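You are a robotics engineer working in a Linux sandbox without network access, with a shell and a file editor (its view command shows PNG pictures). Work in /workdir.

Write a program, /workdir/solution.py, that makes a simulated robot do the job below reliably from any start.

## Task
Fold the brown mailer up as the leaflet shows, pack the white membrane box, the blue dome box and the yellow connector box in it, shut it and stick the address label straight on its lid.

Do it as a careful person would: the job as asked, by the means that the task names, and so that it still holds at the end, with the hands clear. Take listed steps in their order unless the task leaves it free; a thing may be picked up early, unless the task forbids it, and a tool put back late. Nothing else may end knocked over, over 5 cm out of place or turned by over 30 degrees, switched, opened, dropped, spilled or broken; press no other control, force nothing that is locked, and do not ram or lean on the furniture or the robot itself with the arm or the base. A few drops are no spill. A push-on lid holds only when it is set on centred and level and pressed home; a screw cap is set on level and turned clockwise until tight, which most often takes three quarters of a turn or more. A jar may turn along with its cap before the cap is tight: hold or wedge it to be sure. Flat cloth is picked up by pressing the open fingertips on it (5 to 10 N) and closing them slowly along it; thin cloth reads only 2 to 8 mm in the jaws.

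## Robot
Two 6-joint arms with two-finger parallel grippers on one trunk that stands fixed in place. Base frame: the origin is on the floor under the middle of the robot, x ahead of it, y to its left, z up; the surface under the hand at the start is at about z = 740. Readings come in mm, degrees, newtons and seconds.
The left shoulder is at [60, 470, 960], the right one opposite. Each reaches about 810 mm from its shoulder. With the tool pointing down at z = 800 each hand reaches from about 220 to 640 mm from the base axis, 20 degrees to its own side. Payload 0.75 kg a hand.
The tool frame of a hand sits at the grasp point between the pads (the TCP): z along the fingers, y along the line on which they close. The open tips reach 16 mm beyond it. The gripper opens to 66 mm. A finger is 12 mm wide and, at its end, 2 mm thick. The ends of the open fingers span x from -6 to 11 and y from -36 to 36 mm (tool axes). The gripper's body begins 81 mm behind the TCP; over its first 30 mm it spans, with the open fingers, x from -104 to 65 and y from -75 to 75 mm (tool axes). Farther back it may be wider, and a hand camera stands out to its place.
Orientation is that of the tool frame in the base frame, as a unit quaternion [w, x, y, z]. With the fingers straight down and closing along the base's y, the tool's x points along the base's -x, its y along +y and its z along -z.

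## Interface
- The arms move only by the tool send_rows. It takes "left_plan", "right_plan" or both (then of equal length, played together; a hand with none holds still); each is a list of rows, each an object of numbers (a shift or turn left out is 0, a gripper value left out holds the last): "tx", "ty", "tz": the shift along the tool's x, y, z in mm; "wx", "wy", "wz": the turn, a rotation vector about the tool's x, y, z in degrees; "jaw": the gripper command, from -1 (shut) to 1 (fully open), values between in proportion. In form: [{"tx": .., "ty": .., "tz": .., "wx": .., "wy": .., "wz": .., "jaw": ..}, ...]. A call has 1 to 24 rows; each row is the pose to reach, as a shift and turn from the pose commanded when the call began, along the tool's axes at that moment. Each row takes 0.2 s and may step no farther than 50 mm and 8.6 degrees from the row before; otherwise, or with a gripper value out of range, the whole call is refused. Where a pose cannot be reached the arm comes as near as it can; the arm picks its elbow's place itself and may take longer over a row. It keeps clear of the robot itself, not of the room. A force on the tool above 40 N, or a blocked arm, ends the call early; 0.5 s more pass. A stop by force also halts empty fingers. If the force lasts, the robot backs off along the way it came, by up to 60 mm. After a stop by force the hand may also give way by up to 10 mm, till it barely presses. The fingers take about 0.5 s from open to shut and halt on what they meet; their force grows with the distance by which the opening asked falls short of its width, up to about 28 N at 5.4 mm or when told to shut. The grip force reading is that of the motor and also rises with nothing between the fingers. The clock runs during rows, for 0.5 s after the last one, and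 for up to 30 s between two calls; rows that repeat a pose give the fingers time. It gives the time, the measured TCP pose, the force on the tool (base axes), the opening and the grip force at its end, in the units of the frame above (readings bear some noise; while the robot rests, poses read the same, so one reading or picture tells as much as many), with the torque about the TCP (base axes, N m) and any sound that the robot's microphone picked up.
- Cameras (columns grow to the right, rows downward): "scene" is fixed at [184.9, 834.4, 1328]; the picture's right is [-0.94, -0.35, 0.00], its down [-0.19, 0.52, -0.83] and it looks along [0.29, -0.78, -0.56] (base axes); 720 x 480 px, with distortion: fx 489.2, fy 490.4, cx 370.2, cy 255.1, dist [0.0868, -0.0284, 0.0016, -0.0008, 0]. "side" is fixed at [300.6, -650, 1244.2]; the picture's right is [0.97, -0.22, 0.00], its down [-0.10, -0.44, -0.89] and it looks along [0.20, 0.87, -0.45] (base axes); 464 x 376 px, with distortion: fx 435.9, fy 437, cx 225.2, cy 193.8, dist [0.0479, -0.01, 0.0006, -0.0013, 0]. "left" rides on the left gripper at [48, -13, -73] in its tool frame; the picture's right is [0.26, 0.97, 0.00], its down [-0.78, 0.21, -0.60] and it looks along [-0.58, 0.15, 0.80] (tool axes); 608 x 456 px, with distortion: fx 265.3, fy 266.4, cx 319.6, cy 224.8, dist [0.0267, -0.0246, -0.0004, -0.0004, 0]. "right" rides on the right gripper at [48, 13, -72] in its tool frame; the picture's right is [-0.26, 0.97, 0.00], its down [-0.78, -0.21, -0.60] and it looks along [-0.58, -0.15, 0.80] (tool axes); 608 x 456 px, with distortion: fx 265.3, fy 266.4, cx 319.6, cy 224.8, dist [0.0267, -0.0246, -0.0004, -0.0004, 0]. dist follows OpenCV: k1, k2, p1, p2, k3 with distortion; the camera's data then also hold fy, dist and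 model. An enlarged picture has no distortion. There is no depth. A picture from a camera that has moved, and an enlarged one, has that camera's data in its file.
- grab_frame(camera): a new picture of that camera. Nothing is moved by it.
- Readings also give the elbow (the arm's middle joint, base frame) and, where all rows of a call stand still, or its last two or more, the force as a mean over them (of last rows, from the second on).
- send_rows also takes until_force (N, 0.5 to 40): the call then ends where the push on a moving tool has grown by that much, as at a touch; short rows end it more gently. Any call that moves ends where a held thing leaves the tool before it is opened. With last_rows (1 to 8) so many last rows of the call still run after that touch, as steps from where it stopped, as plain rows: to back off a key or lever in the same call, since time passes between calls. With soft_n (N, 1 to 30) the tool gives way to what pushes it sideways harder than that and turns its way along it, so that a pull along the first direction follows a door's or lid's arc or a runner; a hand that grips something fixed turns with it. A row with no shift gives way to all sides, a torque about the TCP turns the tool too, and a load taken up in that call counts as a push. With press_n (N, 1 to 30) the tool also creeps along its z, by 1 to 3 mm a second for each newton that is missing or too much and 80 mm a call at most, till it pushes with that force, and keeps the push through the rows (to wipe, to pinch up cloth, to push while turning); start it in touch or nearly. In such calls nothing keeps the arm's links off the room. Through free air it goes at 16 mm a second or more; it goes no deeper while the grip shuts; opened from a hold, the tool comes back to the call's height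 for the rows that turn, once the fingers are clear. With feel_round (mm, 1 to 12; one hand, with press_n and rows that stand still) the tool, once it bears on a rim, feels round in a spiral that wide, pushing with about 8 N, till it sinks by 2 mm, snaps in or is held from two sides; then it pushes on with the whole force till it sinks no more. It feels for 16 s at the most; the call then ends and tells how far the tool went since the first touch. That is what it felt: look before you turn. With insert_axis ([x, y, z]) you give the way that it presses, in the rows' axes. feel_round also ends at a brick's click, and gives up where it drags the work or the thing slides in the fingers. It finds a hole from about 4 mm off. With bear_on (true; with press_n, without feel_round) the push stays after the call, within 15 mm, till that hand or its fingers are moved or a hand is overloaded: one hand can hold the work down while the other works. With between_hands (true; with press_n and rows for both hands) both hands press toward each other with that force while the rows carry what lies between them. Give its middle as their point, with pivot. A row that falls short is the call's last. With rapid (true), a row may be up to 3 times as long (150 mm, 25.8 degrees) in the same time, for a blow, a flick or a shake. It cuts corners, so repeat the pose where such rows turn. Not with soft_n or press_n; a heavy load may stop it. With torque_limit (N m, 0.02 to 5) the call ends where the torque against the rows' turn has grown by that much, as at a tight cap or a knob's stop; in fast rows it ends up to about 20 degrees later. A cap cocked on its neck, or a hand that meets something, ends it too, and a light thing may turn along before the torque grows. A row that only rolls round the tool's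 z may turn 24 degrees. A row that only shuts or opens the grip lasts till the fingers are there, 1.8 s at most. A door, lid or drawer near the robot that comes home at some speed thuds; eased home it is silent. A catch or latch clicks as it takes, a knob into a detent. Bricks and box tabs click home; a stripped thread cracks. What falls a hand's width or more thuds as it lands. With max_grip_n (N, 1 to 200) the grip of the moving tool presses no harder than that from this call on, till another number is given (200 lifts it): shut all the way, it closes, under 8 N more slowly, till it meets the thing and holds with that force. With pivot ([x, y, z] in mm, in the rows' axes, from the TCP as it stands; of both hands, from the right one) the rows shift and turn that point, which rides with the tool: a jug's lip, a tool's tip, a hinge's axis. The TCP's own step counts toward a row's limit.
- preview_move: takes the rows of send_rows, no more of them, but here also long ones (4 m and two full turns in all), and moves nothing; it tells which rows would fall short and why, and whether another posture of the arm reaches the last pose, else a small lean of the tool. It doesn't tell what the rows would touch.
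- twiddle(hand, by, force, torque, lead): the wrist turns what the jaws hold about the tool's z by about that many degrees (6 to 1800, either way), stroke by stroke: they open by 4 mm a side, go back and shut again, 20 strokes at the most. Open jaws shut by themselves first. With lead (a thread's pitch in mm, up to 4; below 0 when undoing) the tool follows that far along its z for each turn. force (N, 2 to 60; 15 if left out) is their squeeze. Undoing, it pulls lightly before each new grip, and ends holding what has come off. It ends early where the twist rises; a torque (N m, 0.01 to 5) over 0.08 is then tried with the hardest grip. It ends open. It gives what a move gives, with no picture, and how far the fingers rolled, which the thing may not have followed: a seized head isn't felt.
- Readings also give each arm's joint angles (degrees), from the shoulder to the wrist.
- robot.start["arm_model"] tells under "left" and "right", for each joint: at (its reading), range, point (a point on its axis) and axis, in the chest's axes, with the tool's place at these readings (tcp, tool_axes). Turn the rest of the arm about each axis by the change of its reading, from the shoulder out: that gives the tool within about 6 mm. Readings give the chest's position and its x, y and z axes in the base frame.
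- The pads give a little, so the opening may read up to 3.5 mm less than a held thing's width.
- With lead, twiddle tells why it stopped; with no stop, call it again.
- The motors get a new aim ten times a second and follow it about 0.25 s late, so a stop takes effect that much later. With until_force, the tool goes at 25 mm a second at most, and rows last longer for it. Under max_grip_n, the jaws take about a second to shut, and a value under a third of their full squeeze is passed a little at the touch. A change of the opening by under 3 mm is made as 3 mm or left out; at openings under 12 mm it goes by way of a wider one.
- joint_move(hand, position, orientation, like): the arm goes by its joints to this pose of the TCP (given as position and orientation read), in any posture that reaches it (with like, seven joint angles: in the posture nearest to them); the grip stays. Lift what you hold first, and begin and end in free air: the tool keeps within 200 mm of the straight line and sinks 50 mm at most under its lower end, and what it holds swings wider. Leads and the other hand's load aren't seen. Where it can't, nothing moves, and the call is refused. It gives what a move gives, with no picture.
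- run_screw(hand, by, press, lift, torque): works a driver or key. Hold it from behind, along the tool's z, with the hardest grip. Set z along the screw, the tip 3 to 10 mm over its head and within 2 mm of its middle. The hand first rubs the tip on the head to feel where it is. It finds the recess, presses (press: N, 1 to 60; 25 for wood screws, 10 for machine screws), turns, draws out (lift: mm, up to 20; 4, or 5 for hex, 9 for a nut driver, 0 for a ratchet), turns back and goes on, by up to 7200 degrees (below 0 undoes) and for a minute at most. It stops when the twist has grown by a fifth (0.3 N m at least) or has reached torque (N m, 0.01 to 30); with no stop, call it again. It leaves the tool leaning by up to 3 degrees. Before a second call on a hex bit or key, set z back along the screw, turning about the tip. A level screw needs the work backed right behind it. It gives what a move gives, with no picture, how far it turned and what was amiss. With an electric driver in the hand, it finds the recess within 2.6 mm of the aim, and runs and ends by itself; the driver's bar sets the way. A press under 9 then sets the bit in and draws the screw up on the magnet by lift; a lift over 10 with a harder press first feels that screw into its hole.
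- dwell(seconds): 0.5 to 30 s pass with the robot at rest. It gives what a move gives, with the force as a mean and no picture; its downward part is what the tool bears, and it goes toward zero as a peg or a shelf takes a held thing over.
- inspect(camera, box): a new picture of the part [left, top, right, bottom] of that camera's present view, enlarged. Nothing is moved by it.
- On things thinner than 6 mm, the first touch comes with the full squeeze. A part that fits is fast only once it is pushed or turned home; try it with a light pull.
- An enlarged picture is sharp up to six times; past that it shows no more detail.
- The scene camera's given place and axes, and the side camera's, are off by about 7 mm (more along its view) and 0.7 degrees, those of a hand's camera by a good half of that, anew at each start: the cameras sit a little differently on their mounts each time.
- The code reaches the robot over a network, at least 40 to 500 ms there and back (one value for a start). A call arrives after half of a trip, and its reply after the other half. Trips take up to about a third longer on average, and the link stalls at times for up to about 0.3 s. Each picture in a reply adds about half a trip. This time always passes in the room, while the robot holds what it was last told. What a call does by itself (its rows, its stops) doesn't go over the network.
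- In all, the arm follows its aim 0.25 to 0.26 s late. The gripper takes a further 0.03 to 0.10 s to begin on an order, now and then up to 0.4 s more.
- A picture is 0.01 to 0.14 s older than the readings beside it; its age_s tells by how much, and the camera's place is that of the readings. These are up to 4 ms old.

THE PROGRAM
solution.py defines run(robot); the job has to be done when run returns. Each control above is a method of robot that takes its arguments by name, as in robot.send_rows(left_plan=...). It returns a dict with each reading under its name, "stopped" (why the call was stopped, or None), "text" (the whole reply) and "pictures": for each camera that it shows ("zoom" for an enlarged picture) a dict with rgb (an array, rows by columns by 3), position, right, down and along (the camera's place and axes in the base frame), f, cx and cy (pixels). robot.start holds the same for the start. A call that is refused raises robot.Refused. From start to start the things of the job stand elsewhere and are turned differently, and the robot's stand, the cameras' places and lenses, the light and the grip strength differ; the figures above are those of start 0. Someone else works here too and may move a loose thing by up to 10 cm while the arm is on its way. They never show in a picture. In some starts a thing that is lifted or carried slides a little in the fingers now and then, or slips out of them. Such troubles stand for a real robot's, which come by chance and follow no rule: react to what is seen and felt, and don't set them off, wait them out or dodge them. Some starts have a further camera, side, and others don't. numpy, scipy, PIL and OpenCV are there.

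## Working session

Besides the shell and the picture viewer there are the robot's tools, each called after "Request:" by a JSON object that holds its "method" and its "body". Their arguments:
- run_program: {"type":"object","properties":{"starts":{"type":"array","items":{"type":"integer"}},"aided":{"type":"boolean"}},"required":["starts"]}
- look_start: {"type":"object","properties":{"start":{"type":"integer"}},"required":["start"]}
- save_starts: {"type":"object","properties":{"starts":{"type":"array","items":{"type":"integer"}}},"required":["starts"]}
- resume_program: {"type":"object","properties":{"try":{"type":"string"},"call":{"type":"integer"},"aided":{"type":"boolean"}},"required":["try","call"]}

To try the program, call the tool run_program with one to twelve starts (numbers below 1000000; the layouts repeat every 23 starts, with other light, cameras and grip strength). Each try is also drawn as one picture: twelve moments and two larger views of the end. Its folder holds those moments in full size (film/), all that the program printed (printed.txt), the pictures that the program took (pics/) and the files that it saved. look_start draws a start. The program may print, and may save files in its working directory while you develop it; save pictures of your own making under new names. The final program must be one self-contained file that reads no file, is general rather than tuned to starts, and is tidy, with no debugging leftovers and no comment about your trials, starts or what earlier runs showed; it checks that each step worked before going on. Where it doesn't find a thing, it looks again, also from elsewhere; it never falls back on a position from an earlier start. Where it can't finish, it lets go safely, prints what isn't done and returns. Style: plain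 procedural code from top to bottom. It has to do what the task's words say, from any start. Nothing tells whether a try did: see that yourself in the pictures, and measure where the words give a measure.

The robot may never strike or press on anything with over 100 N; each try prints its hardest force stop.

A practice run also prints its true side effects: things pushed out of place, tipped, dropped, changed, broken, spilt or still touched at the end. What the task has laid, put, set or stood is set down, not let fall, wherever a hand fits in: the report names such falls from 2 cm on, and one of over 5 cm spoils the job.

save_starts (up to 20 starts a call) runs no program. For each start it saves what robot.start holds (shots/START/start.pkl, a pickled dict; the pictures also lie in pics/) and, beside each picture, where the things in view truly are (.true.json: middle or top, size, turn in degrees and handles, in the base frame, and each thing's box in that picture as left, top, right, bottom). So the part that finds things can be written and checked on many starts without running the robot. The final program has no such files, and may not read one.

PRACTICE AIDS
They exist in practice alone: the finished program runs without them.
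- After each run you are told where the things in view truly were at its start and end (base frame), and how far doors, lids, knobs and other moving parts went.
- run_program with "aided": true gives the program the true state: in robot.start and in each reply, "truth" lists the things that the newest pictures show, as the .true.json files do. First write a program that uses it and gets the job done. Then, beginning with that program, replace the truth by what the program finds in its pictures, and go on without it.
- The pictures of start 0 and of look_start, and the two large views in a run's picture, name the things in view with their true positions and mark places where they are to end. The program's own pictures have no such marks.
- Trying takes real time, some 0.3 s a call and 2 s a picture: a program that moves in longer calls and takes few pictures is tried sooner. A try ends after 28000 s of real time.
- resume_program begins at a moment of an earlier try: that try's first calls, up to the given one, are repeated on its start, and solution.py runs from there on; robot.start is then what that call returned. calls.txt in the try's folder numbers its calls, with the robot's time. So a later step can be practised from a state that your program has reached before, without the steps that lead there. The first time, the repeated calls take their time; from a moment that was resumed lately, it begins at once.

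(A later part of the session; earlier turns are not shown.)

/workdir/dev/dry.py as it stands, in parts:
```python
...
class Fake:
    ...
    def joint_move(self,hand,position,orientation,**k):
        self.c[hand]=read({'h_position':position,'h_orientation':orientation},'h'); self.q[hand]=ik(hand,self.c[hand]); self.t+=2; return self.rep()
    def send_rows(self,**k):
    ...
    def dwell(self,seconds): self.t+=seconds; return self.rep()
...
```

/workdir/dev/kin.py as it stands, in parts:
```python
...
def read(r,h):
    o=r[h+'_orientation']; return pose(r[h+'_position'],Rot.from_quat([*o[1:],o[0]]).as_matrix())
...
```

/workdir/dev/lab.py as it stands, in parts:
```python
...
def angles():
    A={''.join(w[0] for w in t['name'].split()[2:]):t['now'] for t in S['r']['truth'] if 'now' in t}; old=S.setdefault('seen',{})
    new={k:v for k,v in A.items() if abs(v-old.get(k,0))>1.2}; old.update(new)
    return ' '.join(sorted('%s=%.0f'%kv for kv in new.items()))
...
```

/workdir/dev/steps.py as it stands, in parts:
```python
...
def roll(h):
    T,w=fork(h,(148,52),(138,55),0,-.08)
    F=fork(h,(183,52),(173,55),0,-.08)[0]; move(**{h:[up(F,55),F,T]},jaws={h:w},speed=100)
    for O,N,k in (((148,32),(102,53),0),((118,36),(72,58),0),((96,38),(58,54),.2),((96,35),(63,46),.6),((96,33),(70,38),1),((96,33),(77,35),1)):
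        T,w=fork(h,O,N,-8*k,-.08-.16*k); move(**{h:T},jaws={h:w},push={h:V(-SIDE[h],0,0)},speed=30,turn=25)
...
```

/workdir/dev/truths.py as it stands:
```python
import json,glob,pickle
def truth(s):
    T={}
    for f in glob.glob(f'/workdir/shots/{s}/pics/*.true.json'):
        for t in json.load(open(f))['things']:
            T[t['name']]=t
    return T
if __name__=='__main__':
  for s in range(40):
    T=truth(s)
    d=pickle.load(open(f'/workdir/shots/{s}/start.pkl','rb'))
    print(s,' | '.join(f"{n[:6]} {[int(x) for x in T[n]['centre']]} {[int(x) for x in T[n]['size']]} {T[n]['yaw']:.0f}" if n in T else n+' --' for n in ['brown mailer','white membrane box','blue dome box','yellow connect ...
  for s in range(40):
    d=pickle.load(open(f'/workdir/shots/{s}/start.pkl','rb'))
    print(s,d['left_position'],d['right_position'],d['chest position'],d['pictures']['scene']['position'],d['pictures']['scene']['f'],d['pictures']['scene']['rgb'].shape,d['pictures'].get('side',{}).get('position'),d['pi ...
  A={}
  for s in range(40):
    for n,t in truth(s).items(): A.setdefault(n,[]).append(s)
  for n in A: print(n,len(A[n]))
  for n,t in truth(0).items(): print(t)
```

View /workdir/tmp/a.png

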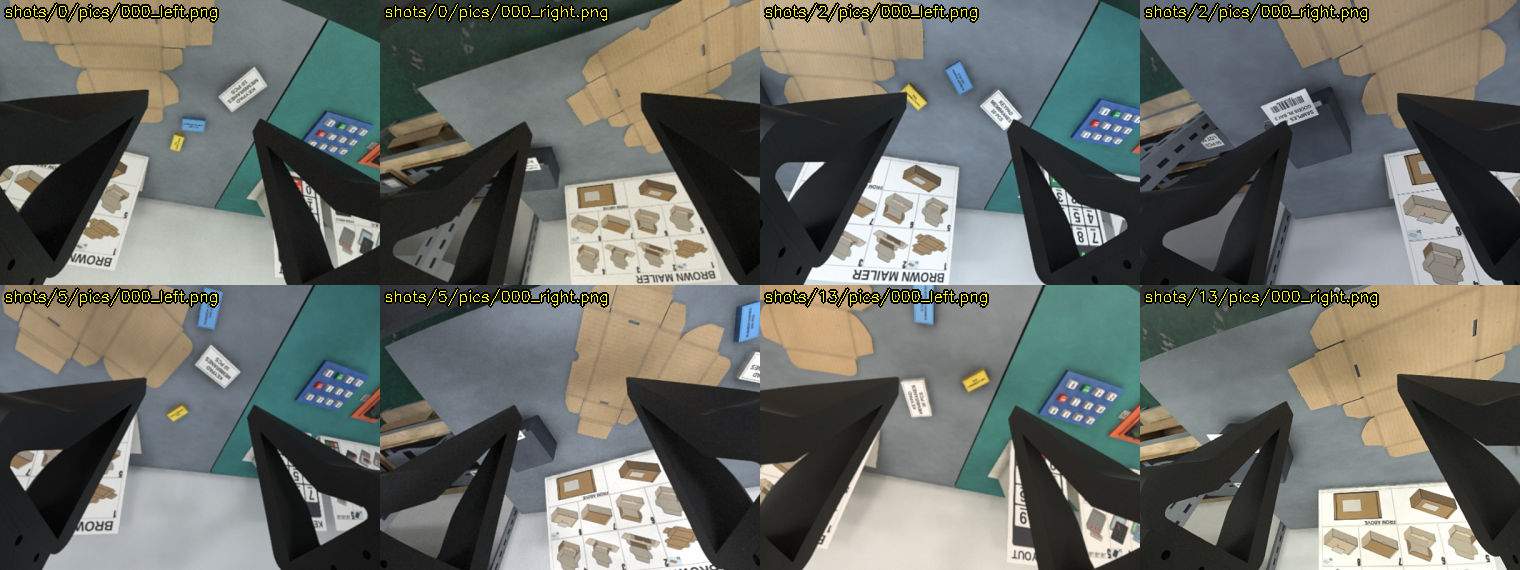

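```bash
mkdir -p /workdir/src && cd /workdir && cat > src/1_arm.py <<'E'
"""Fold the brown mailer, pack the three boxes in it, shut it and stick the label on.

Lengths are in mm, angles in degrees and forces in N. A pose is a 4 x 4 matrix; a hand's
pose is that of the point between its finger ends. The mailer's frame lies under the
middle of its base, with x to the right and y toward the lid.
"""
import itertools
import re

import cv2
import numpy as np
from scipy.spatial.transform import Rotation

LEFT, RIGHT = HANDS = ('left', 'right')
OTHER = {LEFT: RIGHT, RIGHT: LEFT}
SIDE = {LEFT: -1, RIGHT: 1}
TABLE = 740
S = {}  # all that is known of the robot and the things


class Trouble(Exception):
    """A step did not work."""


# ---------------------------------------------------------------- geometry

inv, norm = np.linalg.inv, np.linalg.norm


def cos(a):
    return np.cos(np.radians(a))


def sin(a):
    return np.sin(np.radians(a))


def wrap(a, period=360):
    return (a + period / 2) % period - period / 2


def unit(v):
    return np.asarray(v, float) / norm(v)


def heading(v):
    return np.degrees(np.arctan2(v[1], v[0]))


def toward(a):
    return np.array([cos(a), sin(a), 0])


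def rot(x=0, y=0, z=0):
    """The rotation with this rotation vector."""
    return cv2.Rodrigues(np.radians([float(x), y, z]))[0]


def turn_of(R):
    return Rotation.from_matrix(R[:3, :3]).as_rotvec(degrees=True)


def pose(p=(0, 0, 0), R=np.eye(3)):
    T = np.eye(4)
    T[:3, :3], T[:3, 3] = R, p
    return T


def flat(x, y, yaw, z=TABLE):
    return pose((x, y, z), rot(z=yaw))


def apply(T, p):
    return np.asarray(p, float) @ T[:3, :3].T + T[:3, 3]


def up(T, z):
    return pose((0, 0, z)) @ T


def back(T, d):
    return T @ pose((0, 0, -d))


def mix(A, B, f):
    return pose(A[:3, 3] + f * (B - A)[:3, 3], A[:3, :3] @ rot(*f * turn_of(inv(A) @ B)))


def tool(h, p, body, jaw):
    """A pose at p with the hand's body and its jaws along the given directions.

    All three are written for the right hand and are mirrored in x for the left one.
    """
    z = -unit(body)
    y = unit(jaw - z * (z @ jaw))
    T = pose(p, np.c_[np.cross(y, z), y, z])
    return T if h == RIGHT else np.diag([-1, 1, 1, 1]) @ T @ np.diag([1, -1, 1, 1])


# ---------------------------------------------------------------- the arms

SHOULDER = {LEFT: np.array([60., 470, 960]), RIGHT: np.array([60., -470, 960])}
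UPPER_ARM = np.array([59.55, 0, 300])
CRANK = heading(UPPER_ARM[::-2])
FOREARM, WRIST = 300, 199.8
TIP = pose((4, 0, 16.5))  # from the TCP
FRICTION = np.array([.12, .75, .52, .25, .3, .15])  # by which the joints trail
STIFFNESS = np.array([62, 231, 244, 89, 124, 20])  # N m per radian


def links(h, q):
    """The frames of the upper arm, the forearm and the TCP."""
    s = SIDE[h]
    upper = pose(SHOULDER[h], rot(z=s * q[0]) @ rot(y=q[1]))
    fore = upper @ pose(UPPER_ARM, rot(y=q[2] - 90))
    wrist = fore @ pose((FOREARM, 0, 0), rot(x=s * q[3]) @ rot(y=q[4]) @ rot(x=s * q[5]))
    return upper, fore, wrist @ pose((WRIST, 0, 0), rot(y=90))


def forward(h, q):
    return links(h, q)[2] @ TIP


def reach(h, T):
    """From the shoulder to the wrist."""
    return apply(T @ inv(TIP), (0, 0, -WRIST)) - SHOULDER[h]


def inverse(h, T, near=np.zeros(6)):
    w, a, b = reach(h, T), norm(UPPER_ARM), FOREARM
    d = min(norm(w), a + b - 1e-6)
    at_shoulder = np.degrees(np.arccos((a * a + d * d - b * b) / (2 * a * d)))
    at_elbow = np.degrees(np.arccos((a * a + b * b - d * d) / (2 * a * b)))
    shoulder = heading((w[2], norm(w[:2]))) - at_shoulder - CRANK
    elbow = 180 - at_elbow + CRANK
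    R = (rot(z=heading(w)) @ rot(y=shoulder + elbow - 90)).T @ T[:3, :3] @ rot(y=-90)
    q = np.r_[heading(w), shoulder, elbow, Rotation.from_matrix(R).as_euler('XYX', degrees=True)]
    q[[0, 3, 5]] *= SIDE[h]
    return near + wrap(q - near)


def give(h, q, force):
    """How far the joints yield to a force at the finger ends."""
    p = forward(h, q)[:3, 3]
    levers = np.array([forward(h, q + d)[:3, 3] - p for d in np.eye(6) * .01]) / np.radians(10)
    return np.degrees(levers @ force / STIFFNESS)


def sag(h, q):
    """How far the joints yield to the arm's own weight."""
    upper, fore = sin(q[1] + CRANK), sin(q[1] + q[2])
    return np.r_[0, .75 * upper + .55 * fore, .6 * fore, give(h, q, (0, 0, -3))[3:5], 0]


def joints(h):
    return np.delete(S['reply'][h + '_joint angles'], 2)


def opening(h):
    return S['reply'][h + '_gripper_width']


def tip(h):
    """Where the hand truly is."""
    return forward(h, joints(h) + S['offset'][h])


def anchor(h):
    """Command the hand's goal outright, so that its commanded pose is known."""
    q = inverse(h, S['goal'][h], joints(h)) - S['offset'][h]
    C = forward(h, q - sag(h, q)) @ inv(TIP)
    x, y, z, w = Rotation.from_matrix(C[:3, :3]).as_quat().tolist()
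    S['reply'] = S['robot'].joint_move(hand=h, position=C[:3, 3].tolist(), orientation=[w, x, y, z],
                                       like=np.insert(q, 2, 0).tolist())
    S['command'][h] = C
    S['adrift'].discard(h)


def span(A, B, shift, turn):
    return max(norm((B - A)[:3, 3]) / shift, norm(turn_of(inv(A) @ B)) / turn)


def commands(h, path, push, ramp):
    """TCP commands that take the soft arm along the path while its push grows to the given one."""
    before, S['push'][h] = S['push'][h], push
    last, found = joints(h), []
    if norm(before) > 5:
        last = inverse(h, S['goal'][h], last) - S['offset'][h]
    for k, T in enumerate(path, 1):
        q = inverse(h, T, last) - S['offset'][h]
        S['way'][h] = np.clip(S['way'][h] * (norm(push) <= 5) + (q - last) / .12, -1, 1)
        force = before + (push - before) * min(k / ramp, 1)
        found.append(forward(h, q - sag(h, q) + FRICTION * S['way'][h] + give(h, q, force)) @ inv(TIP))
        last = q
    S['goal'][h] = path[-1]
    return found


def play(paths, jaws, pushes, **options):
    """Send each hand along its path, a pose a row; its opening and push go evenly to the given ones."""
    n = max(map(len, paths.values()))
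    pushes = {h: np.array(pushes.get(h, S['push'][h]), float) for h in paths}
    total = n + any(norm(push) > 5 for push in pushes.values())
    plans = {h: commands(h, path + path[-1:] * (total - len(path)), pushes[h], n) for h, path in paths.items()}
    widths = {h: np.interp(np.arange(total) + 1, [0, n], [opening(h), jaws[h]]) for h in jaws}
    for first in range(0, total, 24):
        rows, rapid = {}, False
        for h, plan in plans.items():
            start = inv(S['command'][h])
            rows[h + '_plan'] = []
            for k, C in enumerate(plan[first:first + 24], first):
                step = np.r_[(start @ C)[:3, 3], turn_of(start @ C)]
                row = dict(zip(('tx', 'ty', 'tz', 'wx', 'wy', 'wz'), step.tolist()))
                if h in jaws:
                    row['jaw'] = float(np.clip(widths[h][k] / 33 - 1, -1, 1))
                rows[h + '_plan'].append(row)
                rapid |= bool(span(S['command'][h], C, 49, 8.5) > 1)
                S['command'][h] = C
        reply = S['reply'] = S['robot'].send_rows(**rows, **options, rapid=rapid)
        S['clicks'] += 'click' in str(reply.get('heard'))
        why = reply['stopped'] or next((key for key in reply if 'out of reach' in key), None)
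        if not why:
            continue
        for h in HANDS:
            S['command'][h] = forward(h, joints(h) - sag(h, joints(h))) @ inv(TIP)
            S['adrift'].add(h)
        if 'held thing' in why:  # card that folds between the jaws is taken for this too
            at = re.search(r'row (\d+)', why)
            done = first + (int(at.group(1)) - 1 if at else 23)
            rest = {h: paths[h][done:] or paths[h][-1:] if h in paths else [S['goal'][h]] for h in HANDS}
            return play(rest, jaws, pushes)
        for h in HANDS:
            S['goal'][h], S['push'][h] = tip(h), np.zeros(3)
        raise Trouble(why)


def line(h, goals, speed=200, turn=60):
    """Poses, one a row, that lead through the goals at the given speeds."""
    goals = [S['goal'][h]] + goals
    times = np.cumsum([0] + [span(A, B, speed, turn) + 1e-6 for A, B in zip(goals, goals[1:])])
    n = int(np.ceil(times[-1] / .2))
    places = np.interp(np.arange(1, n + 1) / n * times[-1], times, np.arange(len(goals))) - 1e-9
    return [mix(goals[int(a)], goals[int(a) + 1], a % 1) for a in places]


def step(h, path, jaw=None, push=None, grip=None):
    """Play a path with one hand."""
    play({h: path}, {} if jaw is None else {h: jaw}, {} if push is None else {h: push},
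         **({'max_grip_n': grip} if grip else {}))


def move(h, *goals, speed=200, turn=60, **how):
    step(h, line(h, list(goals), speed, turn), **how)


def swing(h, T, *then, **how):
    """Go through free air to a pose that may be turned far, the way round that the wrist allows."""
    if h in S['adrift']:
        anchor(h)
    A = S['goal'][h]
    a, b = inverse(h, A, joints(h)), inverse(h, T)
    way = [pose((A + f * (T - A))[:3, 3], forward(h, a + f * (b - a))[:3, :3]) for f in np.arange(1, 13) / 12]
    move(h, *way, *then, speed=250, turn=100, **how)


def wait(seconds):
    S['reply'] = S['robot'].dwell(seconds=seconds)
E
cat > src/2_sight.py <<'E'
# ---------------------------------------------------------------- the things

def mirrored(outline):
    return [(-x, y) for x, y in outline[::-1]]


def mailer_panels():
    """Each panel's parent, a point on its crease, the crease's axis and its outline in the flat blank."""
    middle = {
        'base': (None, 0, [(93.2, -48.5), (93.2, 48.5)]),
        'front': ('base', -48.5, [(2, -86.5), (8, -90), (11, -97.5), (89.8, -97.5), (89.8, -48.5)]),
        'back': ('base', 48.5, [(89.8, 48.5), (89.8, 97.5)]),
        'lid': ('back', 97.5, [(82, 97.5), (82, 191)]),
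        'tuck': ('lid', 191, [(77, 191), (77, 211), (76, 217), (72, 225), (64, 231), (57, 232.6)])}
    sides = {
        'front ear': ('front', 89.8, [(89.8, -95.5), (108.5, -94.5), (133.5, -79.5), (133.5, -55.5),
                                      (130, -51), (89.8, -51)]),
        'back ear': ('back', 89.8, [(89.8, 51), (130, 51), (133.5, 55.5), (133.5, 78.5), (108.5, 94), (89.8, 95)]),
        'wing': ('lid', 82, [(82, 100), (88, 101), (94, 104), (103, 112), (113, 126), (121, 139.5),
                             (121, 169.5), (82, 183.5)]),
        'outer': ('base', 93.2, [(93.2, -49.7), (142.2, -49.7), (142.2, 49.7), (93.2, 49.7)]),
        'top': ('outer', 142.2, [(142.2, -45.7), (149, -45.7), (149, 45.7), (142.2, 45.7)]),
        'inner': ('top', 149, [(149, -45.7), (195, -42.7), (195, -10), (198, -8), (198, 8), (195, 10),
                               (195, 42.7), (149, 45.7)])}
    panels = {name: (parent, (0, y, 1.5), (np.sign(y), 0), half + mirrored(half))
              for name, (parent, y, half) in middle.items()}
    for (name, (parent, x, outline)), h in itertools.product(sides.items(), HANDS):
        panels[f'{h} {name}'] = (parent if parent in middle else f'{h} {parent}', (SIDE[h] * x, 0, 1.5),
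                                 (0, -SIDE[h]), outline if h == RIGHT else mirrored(outline))
    return panels


def shape(panels, thickness, colour, gap):
    """A model: its panels, and points along their rims with the way out and the panel's number."""
    rim = []
    for number, (_, _, _, outline) in enumerate(panels.values()):
        for a, b in zip(np.array(outline, float), np.roll(outline, -1, 0)):
            n = max(round(norm(b - a) / gap), 1)
            dx, dy = unit(b - a)
            rim += [(*(a + (b - a) * (k + .5) / n), 0, dy, -dx, 0, number) for k in range(n)]
    rim = np.array(rim)
    return dict(panels=panels, thickness=thickness, colour=colour,
                rim=rim[:, :3], out=rim[:, 3:6], part=rim[:, 6].astype(int))


def block(length, width, height, colour):
    half = [(length / 2, -width / 2), (length / 2, width / 2)]
    return dict(shape({'base': (None, None, None, half + mirrored(half))}, height, colour, 2.5),
                length=length, width=width)


MAILER, LABEL = 'mailer', 'label'
BLUE, YELLOW, WHITE = BOXES = ('blue box', 'yellow box', 'white box')
SHAPES = {MAILER: shape(mailer_panels(), 3, 'brown', 5), LABEL: block(76, 44, .3, 'white'),
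          BLUE: block(62, 36, 16, 'blue'), YELLOW: block(56, 30, 16, 'yellow'), WHITE: block(100, 56, 16, 'white')}


def frames(angles, name=MAILER):
    """The frame of each panel with the creases folded by these angles."""
    found = {}
    for panel, (parent, point, axis, _) in SHAPES[name]['panels'].items():
        found[panel] = np.eye(4)
        if parent:
            R = rot(*np.multiply(axis, angles.get(panel, 0)))
            found[panel] = found[parent] @ pose(point - R @ point, R)
    return found


# ---------------------------------------------------------------- sight

def corners(*sides):
    return np.array(list(itertools.product(*sides)), float)


MOUNT = {LEFT: pose((44.3, -13.3, -88.5), rot(-31.15, -23.88, 72.4)),
         RIGHT: pose((44.3, 13.3, -88.5), rot(-25.69, -33.35, 100.85))}
FINGER = np.r_[corners((-3, 12), (-2, 4), (18,)), corners((-22, 31), (-1, 30), (-45, -72))]
GRIPPER = [corners((-30, 30), (-80, 80), (-72, -100)), corners((-120, -35), (-28, 28), (-90, -140)),
           corners((-42, 35), (-35, 35), (-96, -235))]
CELL = 4  # of the map of the table
MAP = np.stack(np.meshgrid(np.arange(120, 780, CELL), np.arange(-520, 600, CELL)), -1).astype(float)


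def eye(view):
    """The pose of the camera that took a view."""
    h = view['hand']
    return forward(h, view['joints'] + S['offset'][h]) @ MOUNT[h] @ nudged(S['mount'][h])


def nudged(x):
    return pose(x[:3], rot(*x[3:6]))


def pixels(view, points):
    """Where points, given in the camera's frame, show in a view."""
    depth = np.maximum(points[..., 2:], 1)
    return np.clip(points[..., :2] / depth * view['focus'] + view['centre'], -9999, 9999)


def sample(image, at, outside=0):
    at = at.astype(np.float32)
    return cv2.remap(image, at[..., 0], at[..., 1], cv2.INTER_LINEAR, borderValue=outside).reshape(at.shape[:-1])


def cover(view, solids):
    """The pixels that convex solids cover, given by their corners in the camera's frame."""
    mask = np.zeros(view['log'].shape[:2], np.float32)
    for points in solids:
        near = points[:, 2] < 8
        if near.all():
            continue
        a, b = points[near][:, None], points[~near][None]
        cuts = a + (b - a) * (8 - a[..., 2:]) / (b - a)[..., 2:]
        shown = pixels(view, np.r_[points[~near], cuts.reshape(-1, 3)])
        cv2.fillConvexPoly(mask, cv2.convexHull(np.int32(shown * 16)), 1, shift=4)
    return mask


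def snap(h):
    """A view from a hand's camera, with the pixels that the robot itself hides."""
    shot = S['robot'].grab_frame(camera=h)['pictures'][h]
    focus, centre = (shot['f'], shot.get('fy', shot['f'])), (shot['cx'], shot['cy'])
    K = np.array([[focus[0], 0, centre[0]], [0, focus[1], centre[1]], [0, 0, 1]])
    rgb = cv2.undistort(np.float32(shot['rgb']), K, np.array(shot.get('dist', np.zeros(5)), float))
    view = dict(hand=h, joints=joints(h), focus=focus, centre=centre,
                log=np.log(cv2.GaussianBlur(rgb, (0, 0), .7) + 10))
    solids = []
    for g in HANDS:
        upper, fore, tcp = (inv(eye(view)) @ T for T in links(g, joints(g) + S['offset'][g]))
        solids += [apply(tcp, (FINGER + (0, opening(g) / 2, 0)) * (1, s, 1)) for s in (-1, 1)]
        if g != h:
            solids += [apply(tcp, part) for part in GRIPPER + [corners((20, 72), (-28, 28), (-66, -100))]]
            solids += [apply(fore, corners((-40, 340), (-40, 40), (-30, 30))),
                       apply(upper, corners((-40, 90), (-45, 45), (-130, 330)))]
    view['hidden'] = cover(view, solids)
    view['hidden'][:4] = view['hidden'][-4:] = view['hidden'][:, :4] = view['hidden'][:, -4:] = 1
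    return view


def tint(view, colour):
    """For each pixel, above 0 where it has the colour and about -1 on the bare table."""
    if colour not in view:
        r, g, b = np.moveaxis(view['log'] - S['grey'][view['hand']], -1, 0)
        warm, green, light = r - b, g - (r + b) / 2, (r + g + b) / 3
        if colour == 'brown':
            score = np.minimum(warm, .75) / .3 - 1 - 12 * np.maximum(green - .16, 0)
        elif colour == 'yellow':
            score = np.minimum(green / .2, warm / .4) - 1
        elif colour == 'blue':
            score = (b - g) / .17 - 1 - 3 * np.maximum(r - g, 0)
        elif colour == 'white':
            score = light / .2 - 1 - 10 * np.maximum(np.hypot(warm - .1, 2 * green) - .2, 0)
        else:
            score = 1 - np.maximum(np.hypot(warm, 2 * green) / .18, abs(light) / .4)
        view[colour] = np.clip(score, -1.2, 1.5).astype(np.float32)
    return view[colour]


def chart(views, image_of, z):
    """A map of the level z: the mean of what the views show there, and 0 where none does."""
    total, count = 0, 0
    for view in views:
        at = pixels(view, apply(inv(eye(view)), np.dstack([MAP, np.full(MAP.shape[:2], z)])))
        seen = sample(view['hidden'], at, 1) == 0
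        total, count = total + seen * sample(image_of(view), at), count + seen
    return np.float32(total / np.maximum(count, 1))


def balance(view):
    """Learn how the bare table looks in a camera."""
    shades = np.dstack([chart([view], lambda v: v['log'][..., k].copy(), TABLE) for k in range(3)])
    shades = shades[(abs(MAP - (450, 0)) < (160, 420)).all(-1)]
    shades = shades[(shades.min(1) > 3.9) & (np.ptp(shades, axis=1) < .33)]
    if len(shades) < 200:
        raise Trouble('the table is not in view')
    S['grey'][view['hand']] = np.median(shades, 0)


def search(views, name, z, near=None, radius=150):
    """The level pose at which a thing's outline best matches the views, and how well (up to 1)."""
    model = SHAPES[name]
    image = chart(views, lambda view: np.clip(2 * tint(view, model['colour']), -1, 1), z + model['thickness'])
    outlines = [np.array(panel[3], float) for panel in model['panels'].values()]
    size = int(max(norm(o, axis=1).max() for o in outlines) / CELL) + 4
    far = 0 if near is None else 9 * (norm(MAP - near[:2, 3], axis=-1) > radius)
    best = (None, -99)
    for yaw in np.arange(60) * (6 if name == MAILER else 3):
        inside = np.zeros((2 * size + 1,) * 2, np.float32)
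        for outline in outlines:
            cv2.fillPoly(inside, [np.int32((outline @ rot(z=yaw)[:2, :2].T / CELL + size) * 16)], 1, shift=4)
        ring = cv2.dilate(inside, np.ones((5, 5))) - inside
        score = cv2.filter2D(image, -1, inside / inside.sum() - ring / ring.sum(), borderType=cv2.BORDER_CONSTANT)
        _, top, _, (i, j) = cv2.minMaxLoc(score / 2 - far)
        if top > best[1]:
            best = (flat(*MAP[j, i], yaw, z), top)
    return best


def match(view, name, T, angles, leeway):
    """Pair the points of a thing's silhouette with the nearest edges of its colour in a view.

    Gives the points, their panels, the edges' pixels and normals, and how many points were in view.
    """
    model = SHAPES[name]
    placed = inv(eye(view)) @ T @ np.array(list(frames(angles, name).values()))
    mask = cover(view, [apply(F, [(x, y, z) for x, y in panel[3] for z in (0, model['thickness'])])
                        for F, panel in zip(placed, model['panels'].values())])
    F, points = placed[model['part']], model['rim'].copy()
    to_eye = inv(placed)[model['part'], :3, 3] - points
    points[:, 2] = model['thickness'] * ((to_eye[:, 2] > 0) != ((to_eye * model['out']).sum(1) > 0))
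    there = np.einsum('nij,nj->ni', F[:, :3, :3], points) + F[:, :3, 3]
    at = pixels(view, there)
    along = pixels(view, there + np.einsum('nij,nj->ni', F[:, :3, :3], np.cross((0, 0, .1), model['out']))) - at
    normal = along[:, ::-1] * (-1, 1) * np.sign(to_eye[:, 2:]) / (norm(along, axis=1, keepdims=True) + 1e-9)
    probes = at[:, None] + np.array([-3, 2, 4])[:, None] * normal[:, None]
    shown = (there[:, 2] > 20) & ~sample(view['hidden'], probes, 1).any(1) & (sample(mask, probes)[:, 1:] < .5).all(1)
    steps = np.arange(-leeway - 2, leeway + 2.1, .5)
    rays = at[:, None] + steps[:, None] * normal[:, None]
    shade = np.where(sample(view['hidden'], rays, 1) > 0, np.nan, sample(tint(view, model['colour']), rays))
    drop = np.nan_to_num((shade[:, :-6] - shade[:, 6:]) * (shade[:, :-6] > -.3) * (shade[:, 6:] < .3))
    steps = steps[3:-3]
    peak = (np.minimum(drop, 1.2) + .1 * drop - .5 * abs(steps) / leeway).argmax(1)
    drop *= abs(steps - steps[peak][:, None]) < 4
    weight = np.maximum(drop - .6 * drop.max(1, keepdims=True), 0)
    edge = at + normal * (weight @ steps / (weight.sum(1) + 1e-9))[:, None]
    good = shown & (drop.max(1) > .7)
    return points[good], model['part'][good], edge[good], normal[good], shown.sum()


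def misses(view, pairs, placed):
    """By how many pixels paired points miss their edges, with the panels in these frames."""
    points, part, edge, normal, _ = pairs
    F = (inv(eye(view)) @ placed)[part]
    return ((pixels(view, np.einsum('nij,nj->ni', F[:, :3, :3], points) + F[:, :3, 3]) - edge) * normal).sum(1)


def improve(miss_of, x, spread, scale):
    """A robust Gauss-Newton step on numbers expected within their spread of 0, and the doubt left in each."""
    miss = miss_of(x)
    J = np.array([miss_of(x + d) - miss for d in np.diag(spread) / 1000]).T * 1000
    change = np.zeros(len(x))
    for _ in range(6):
        weight = 1 / (scale ** 2 + (miss + J @ change) ** 2)
        doubt = inv(J.T * weight @ J + np.eye(len(x)))
        change = -doubt @ (J.T * weight @ miss + x / spread)
    return x + change * spread, np.sqrt(np.diag(doubt)) * spread


def fit(views, name, T, angles, spread, loose, leeways=(24, 16, 10, 6, 4, 3)):
    """Refine a thing's pose, and the angles of its loose creases, from its silhouette in the views."""
    spread = np.r_[spread, list(loose.values())]
    x = np.zeros(len(spread))

    def state(x):
        return T @ nudged(x), {**angles, **{n: angles.get(n, 0) + d for n, d in zip(loose, x[6:])}}

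    def miss_of(x):
        there, folded = state(x)
        placed = there @ np.array(list(frames(folded, name).values()))
        return np.concatenate([misses(view, p, placed) for view, p in zip(views, pairs)])

    for leeway in leeways:
        pairs = [match(view, name, *state(x), leeway) for view in views]
        x, doubt = improve(miss_of, x, spread, leeway / 4)
    hits = (abs(miss_of(x)) < 2).sum()
    return dict(pose=state(x)[0], angles=state(x)[1], pairs=pairs, hits=hits,
                share=hits / (sum(p[4] for p in pairs) + 1), doubt=dict(zip([*'xyzuvw', *loose], doubt)))


# ---------------------------------------------------------------- calibration

PIVOT = pose((0, 37, 0))  # the middle of the flat blank


def vantage(h, target, bearing, distance, height):
    """A pose within reach from which a hand's camera looks at a point, past the fingers."""
    inward = unit((SHOULDER[h] - target) * (1, 1, 0))
    bearing += heading(inward)
    level = pose(R=rot(z=bearing) @ rot(x=180))
    aim = (level @ MOUNT[h])[:3, :3] @ (0, -sin(12), cos(12))
    for pull in range(0, 500, 20):
        place = distance * toward(bearing) + pull * inward + (0, 0, height)
        axis = np.cross(aim, -unit(place))
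        R = rot(*unit(axis) * np.degrees(np.arcsin(norm(axis)))) @ level[:3, :3]
        T = pose(target + place - R @ MOUNT[h][:3, 3], R)
        if norm(reach(h, T)) < 560:
            break
    return T


def overhead(h, x):
    return pose((x, -SIDE[h] * 230, 1060), rot(y=180))


def blank_in(view, near=None):
    """The flat blank as a single view shows it, free in all six ways."""
    T, _ = search([view], MAILER, TABLE, near)
    return fit([view], MAILER, T, {}, (30, 30, 15, 4, 4, 8), {}, (30, 24, 16, 10, 6, 4, 3, 3))


def calibrate(h):
    """Find the offsets of an arm's joints and of its camera from views of the flat blank."""
    spread = np.array([1, .6, .6, 2, 2, 3, 3, 3, 5, .4, .4, .4, 40, 40, 8])

    def miss_of(x):
        S['offset'][h], S['mount'][h] = x[:6], x[6:12]
        placed = start @ flat(*x[12:], 0) @ np.array(list(frames({}).values()))
        return np.concatenate([misses(view, pairs, placed) for view, pairs in seen])

    for _ in range(3):
        seen, start = [], S[MAILER]
        for place in ((0, 200, 330), (70, 140, 205), (130, 20, 280), (0, 0, 230),
                      (-130, 20, 280), (-70, 140, 205), (0, 220, 200)):
            swing(h, vantage(h, (S[MAILER] @ PIVOT)[:3, 3], *place), jaw=66)
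            view = snap(h)
            found = blank_in(view, S[MAILER])
            if found['share'] > .6 and found['hits'] > 40:
                seen.append((view, found['pairs'][0]))
        if len(seen) < 5:
            continue
        x = np.zeros(len(spread))
        for scale in (30, 10, 3, 1, 1):
            x, _ = improve(miss_of, x, spread, scale)
        agreement = np.mean(abs(miss_of(x)) < 1.5)
        S[MAILER] = start @ flat(*x[12:], 0)
        if agreement > .85:
            return
    raise Trouble('the views of the mailer do not agree')
E
cat > src/3_job.py <<'E'
def begin(robot):
    S.clear()
    S.update(robot=robot, reply=robot.start, clicks=0, adrift=set(HANDS), command={}, grey={}, angles={})
    for key, size in (('offset', 6), ('mount', 6), ('way', 6), ('push', 3)):
        S[key] = {h: np.zeros(size) for h in HANDS}
    S['goal'] = {h: tip(h) for h in HANDS}
E
cat > dev/make.sh <<'E'
cd /workdir; python3 - <<'P'
import glob
open('main.py','w').write('\n\n\n'.join(open(f).read().strip('\n') for f in sorted(glob.glob('src/[0-9]*.py')))+'\n')
P
E
bash dev/make.sh; cat > dev/v1.py <<'E'
import sys,pickle,time; sys.path[:0]=['/workdir','/workdir/dev']
from main import *
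import truths
np.set_printoptions(suppress=True,precision=1,linewidth=200)
class R:
    def __init__(s,r): s.start=r
    def grab_frame(s,camera): return s.start
def draw(view,f=None,name=MAILER):
    im=np.clip(np.exp(view['log'])-10,0,255)[:,:,::-1].astype(np.uint8).copy(); im[view['hidden']>0,0]+=70
    if f:
        for v in f:
            for e in v[2]: cv2.circle(im,tuple(np.int32(e*16)),20,(0,0,255),-1,cv2.LINE_AA,4)
    return im
if __name__=='__main__':
  ims=[]
  for s in range(23):
    d=pickle.load(open(f'/workdir/shots/{s}/start.pkl','rb')); begin(R(d)); m=truths.truth(s)['brown mailer']; o=[]
    for h in HANDS:
        t=time.time(); v=snap(h); balance(v); f=blank_in(v); D=inv(flat(*m['centre'][:2],m['yaw']))@f['pose']
        o.append(f"{np.exp(S['grey'][h]).round()} {D[:3,3].round()} {turn_of(D)} {f['hits']} {f['share']:.2f}"); ims.append(draw(v,f['pairs']))
    print(s,*o,'%.2fs'%(time.time()-t),sep=' | ')
  cv2.imwrite('/workdir/tmp/a.png',np.vstack([np.hstack(ims[i:i+2]) for i in (0,10)]))
E
python3 dev/v1.py
```

```text
0 | [122. 131. 131.] [-11. -12.  -3.] [-1.1  0.3 -1.1] 116 0.97 | [129. 137. 134.] [ -2. -25.   2.] [-4.2  1.7  1. ] 127 0.98 | 0.21s
1 | [140. 147. 156.] [-42.  53.   3.] [ 0.1  3.7 23. ] 19 0.20 | [149. 150. 151.] [379. 291.   6.] [   4.1   -3.8 -114.8] 7 0.07 | 0.21s
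2 | [131. 145. 149.] [-33.  10.  -5.] [-1.2 -0.9 12.4] 16 0.19 | [106. 115. 117.] [ 1. -8.  4.] [-1.3  0.7  0.7] 94 0.99 | 0.21s
3 | [112. 118. 120.] [ 2. 13.  3.] [ 2.5  0.5 -0.2] 44 0.98 | [129. 136. 139.] [ -1. -11.   7.] [-1.4  1.   1.5] 135 0.99 | 0.21s
4 | [156. 169. 173.] [-20. 212.  22.] [  2.9  -0.4 173.5] 8 0.12 | [106. 114. 118.] [-13.   3.  12.] [ 1.2  3.2 -2.6] 149 0.99 | 0.21s
5 | [119. 127. 135.] [46. 91. 17.] [ -2.3   3.2 178.1] 34 0.44 | [119. 127. 135.] [5. 7. 6.] [ 1.6 -2.2  0.1] 154 0.99 | 0.21s
6 | [146. 148. 143.] [75. -3. 23.] [ -7.6  -2.  149.6] 15 0.12 | [133. 145. 148.] [13.  9.  4.] [ 1.3 -0.9 -0.4] 218 1.00 | 0.21s
7 | [123. 131. 136.] [ -6. -31.   2.] [-3.1  0.5 -3.6] 37 0.97 | [127. 132. 133.] [-11.  -4.   9.] [ 0.   1.5 -1.8] 157 0.99 | 0.21s
8 | [131. 135. 132.] [-38.   3. -19.] [-2.1  2.7  4.2] 109 0.99 | [121. 130. 130.] [5. 8. 3.] [ 0.4 -0.7 -1.4] 186 0.99 | 0.21s
9 | [113. 120. 121.] [ 9. 10. -3.] [ 1.2 -1.2 -0.8] 153 0.97 | [114. 120. 123.] [41. 60. 21.] [ 0.1  4.1 88.6] 21 0.42 | 0.21s
10 | [141. 146. 140.] [-10. -15.  -0.] [-2.   0.4 -1.9] 65 0.97 | [132. 133. 128.] [ -7. -24.  14.] [-2.3  1.6  1. ] 149 0.99 | 0.21s
11 | [133. 141. 143.] [ 34. 163.   2.] [  2.    4.4 159.5] 19 0.30 | [132. 139. 138.] [1. 7. 3.] [ 0.9 -1.5 -0.3] 134 0.99 | 0.21s
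12 | [121. 129. 129.] [ 2. 73. -0.] [ 0.9 -0.2 25.2] 11 0.20 | [130. 141. 141.] [ 6. -3. -9.] [-2.5  0.9 -3.8] 155 0.99 | 0.21s
13 | [139. 142. 141.] [-12. 263.  13.] [  4.1   4.7 175.1] 15 0.25 | [142. 150. 150.] [-6. -6.  2.] [-1.   1.5 -0.4] 124 0.99 | 0.21s
14 | [130. 137. 142.] [ 16. -11.   9.] [-1.8 -4.   1.9] 52 0.98 | [115. 119. 122.] [-18. -12.  10.] [-0.3  2.7  1.5] 192 0.98 | 0.21s
15 | [133. 135. 141.] [ 8. 98. 25.] [  9.9   2.6 -65.2] 28 0.24 | [114. 122. 127.] [-22.  -2.   6.] [-0.4  2.   2.4] 166 0.97 | 0.21s
16 | [120. 125. 128.] [ 62. -37.   5.] [   1.4    1.1 -179.5] 7 0.07 | [125. 130. 135.] [  4. -19.   7.] [-4.2  1.9  2.4] 138 0.99 | 0.21s
17 | [145. 147. 140.] [ 26. -37. -32.] [   7.9    9.8 -156.4] 16 0.15 | [139. 142. 139.] [-43.  22. -28.] [   7.2   11.3 -141.2] 18 0.21 | 0.21s
18 | [150. 157. 157.] [-111.   82.    3.] [-1.1 -0.3 26.5] 9 0.19 | [117. 121. 124.] [-10. -24.   4.] [-2.6  2.2  4.9] 149 0.99 | 0.21s
19 | [121. 123. 126.] [-3. -1. -5.] [-2.1 -0.5  0.9] 60 0.98 | [138. 139. 139.] [18. -4.  1.] [-0.2 -2.8  0.6] 186 0.98 | 0.21s
20 | [136. 141. 144.] [ 10. -21.   6.] [-0.1 -0.1  2.3] 48 0.96 | [138. 145. 150.] [-7.  9. -0.] [ 1.5 -0.2 -1.2] 171 0.97 | 0.21s
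21 | [136. 152. 151.] [156.  19.   1.] [  -0.3    0.9 -104.1] 10 0.08 | [158. 161. 159.] [-14.  -2.   3.] [ 2.7  1.5 -6.6] 101 0.99 | 0.21s
22 | [136. 143. 147.] [ -4. -13.  -4.] [-1.   1.  -3.8] 77 0.97 | [150. 163. 159.] [-2.  3. -4.] [1.6 0.1 1.1] 192 0.99 | 0.21s
```

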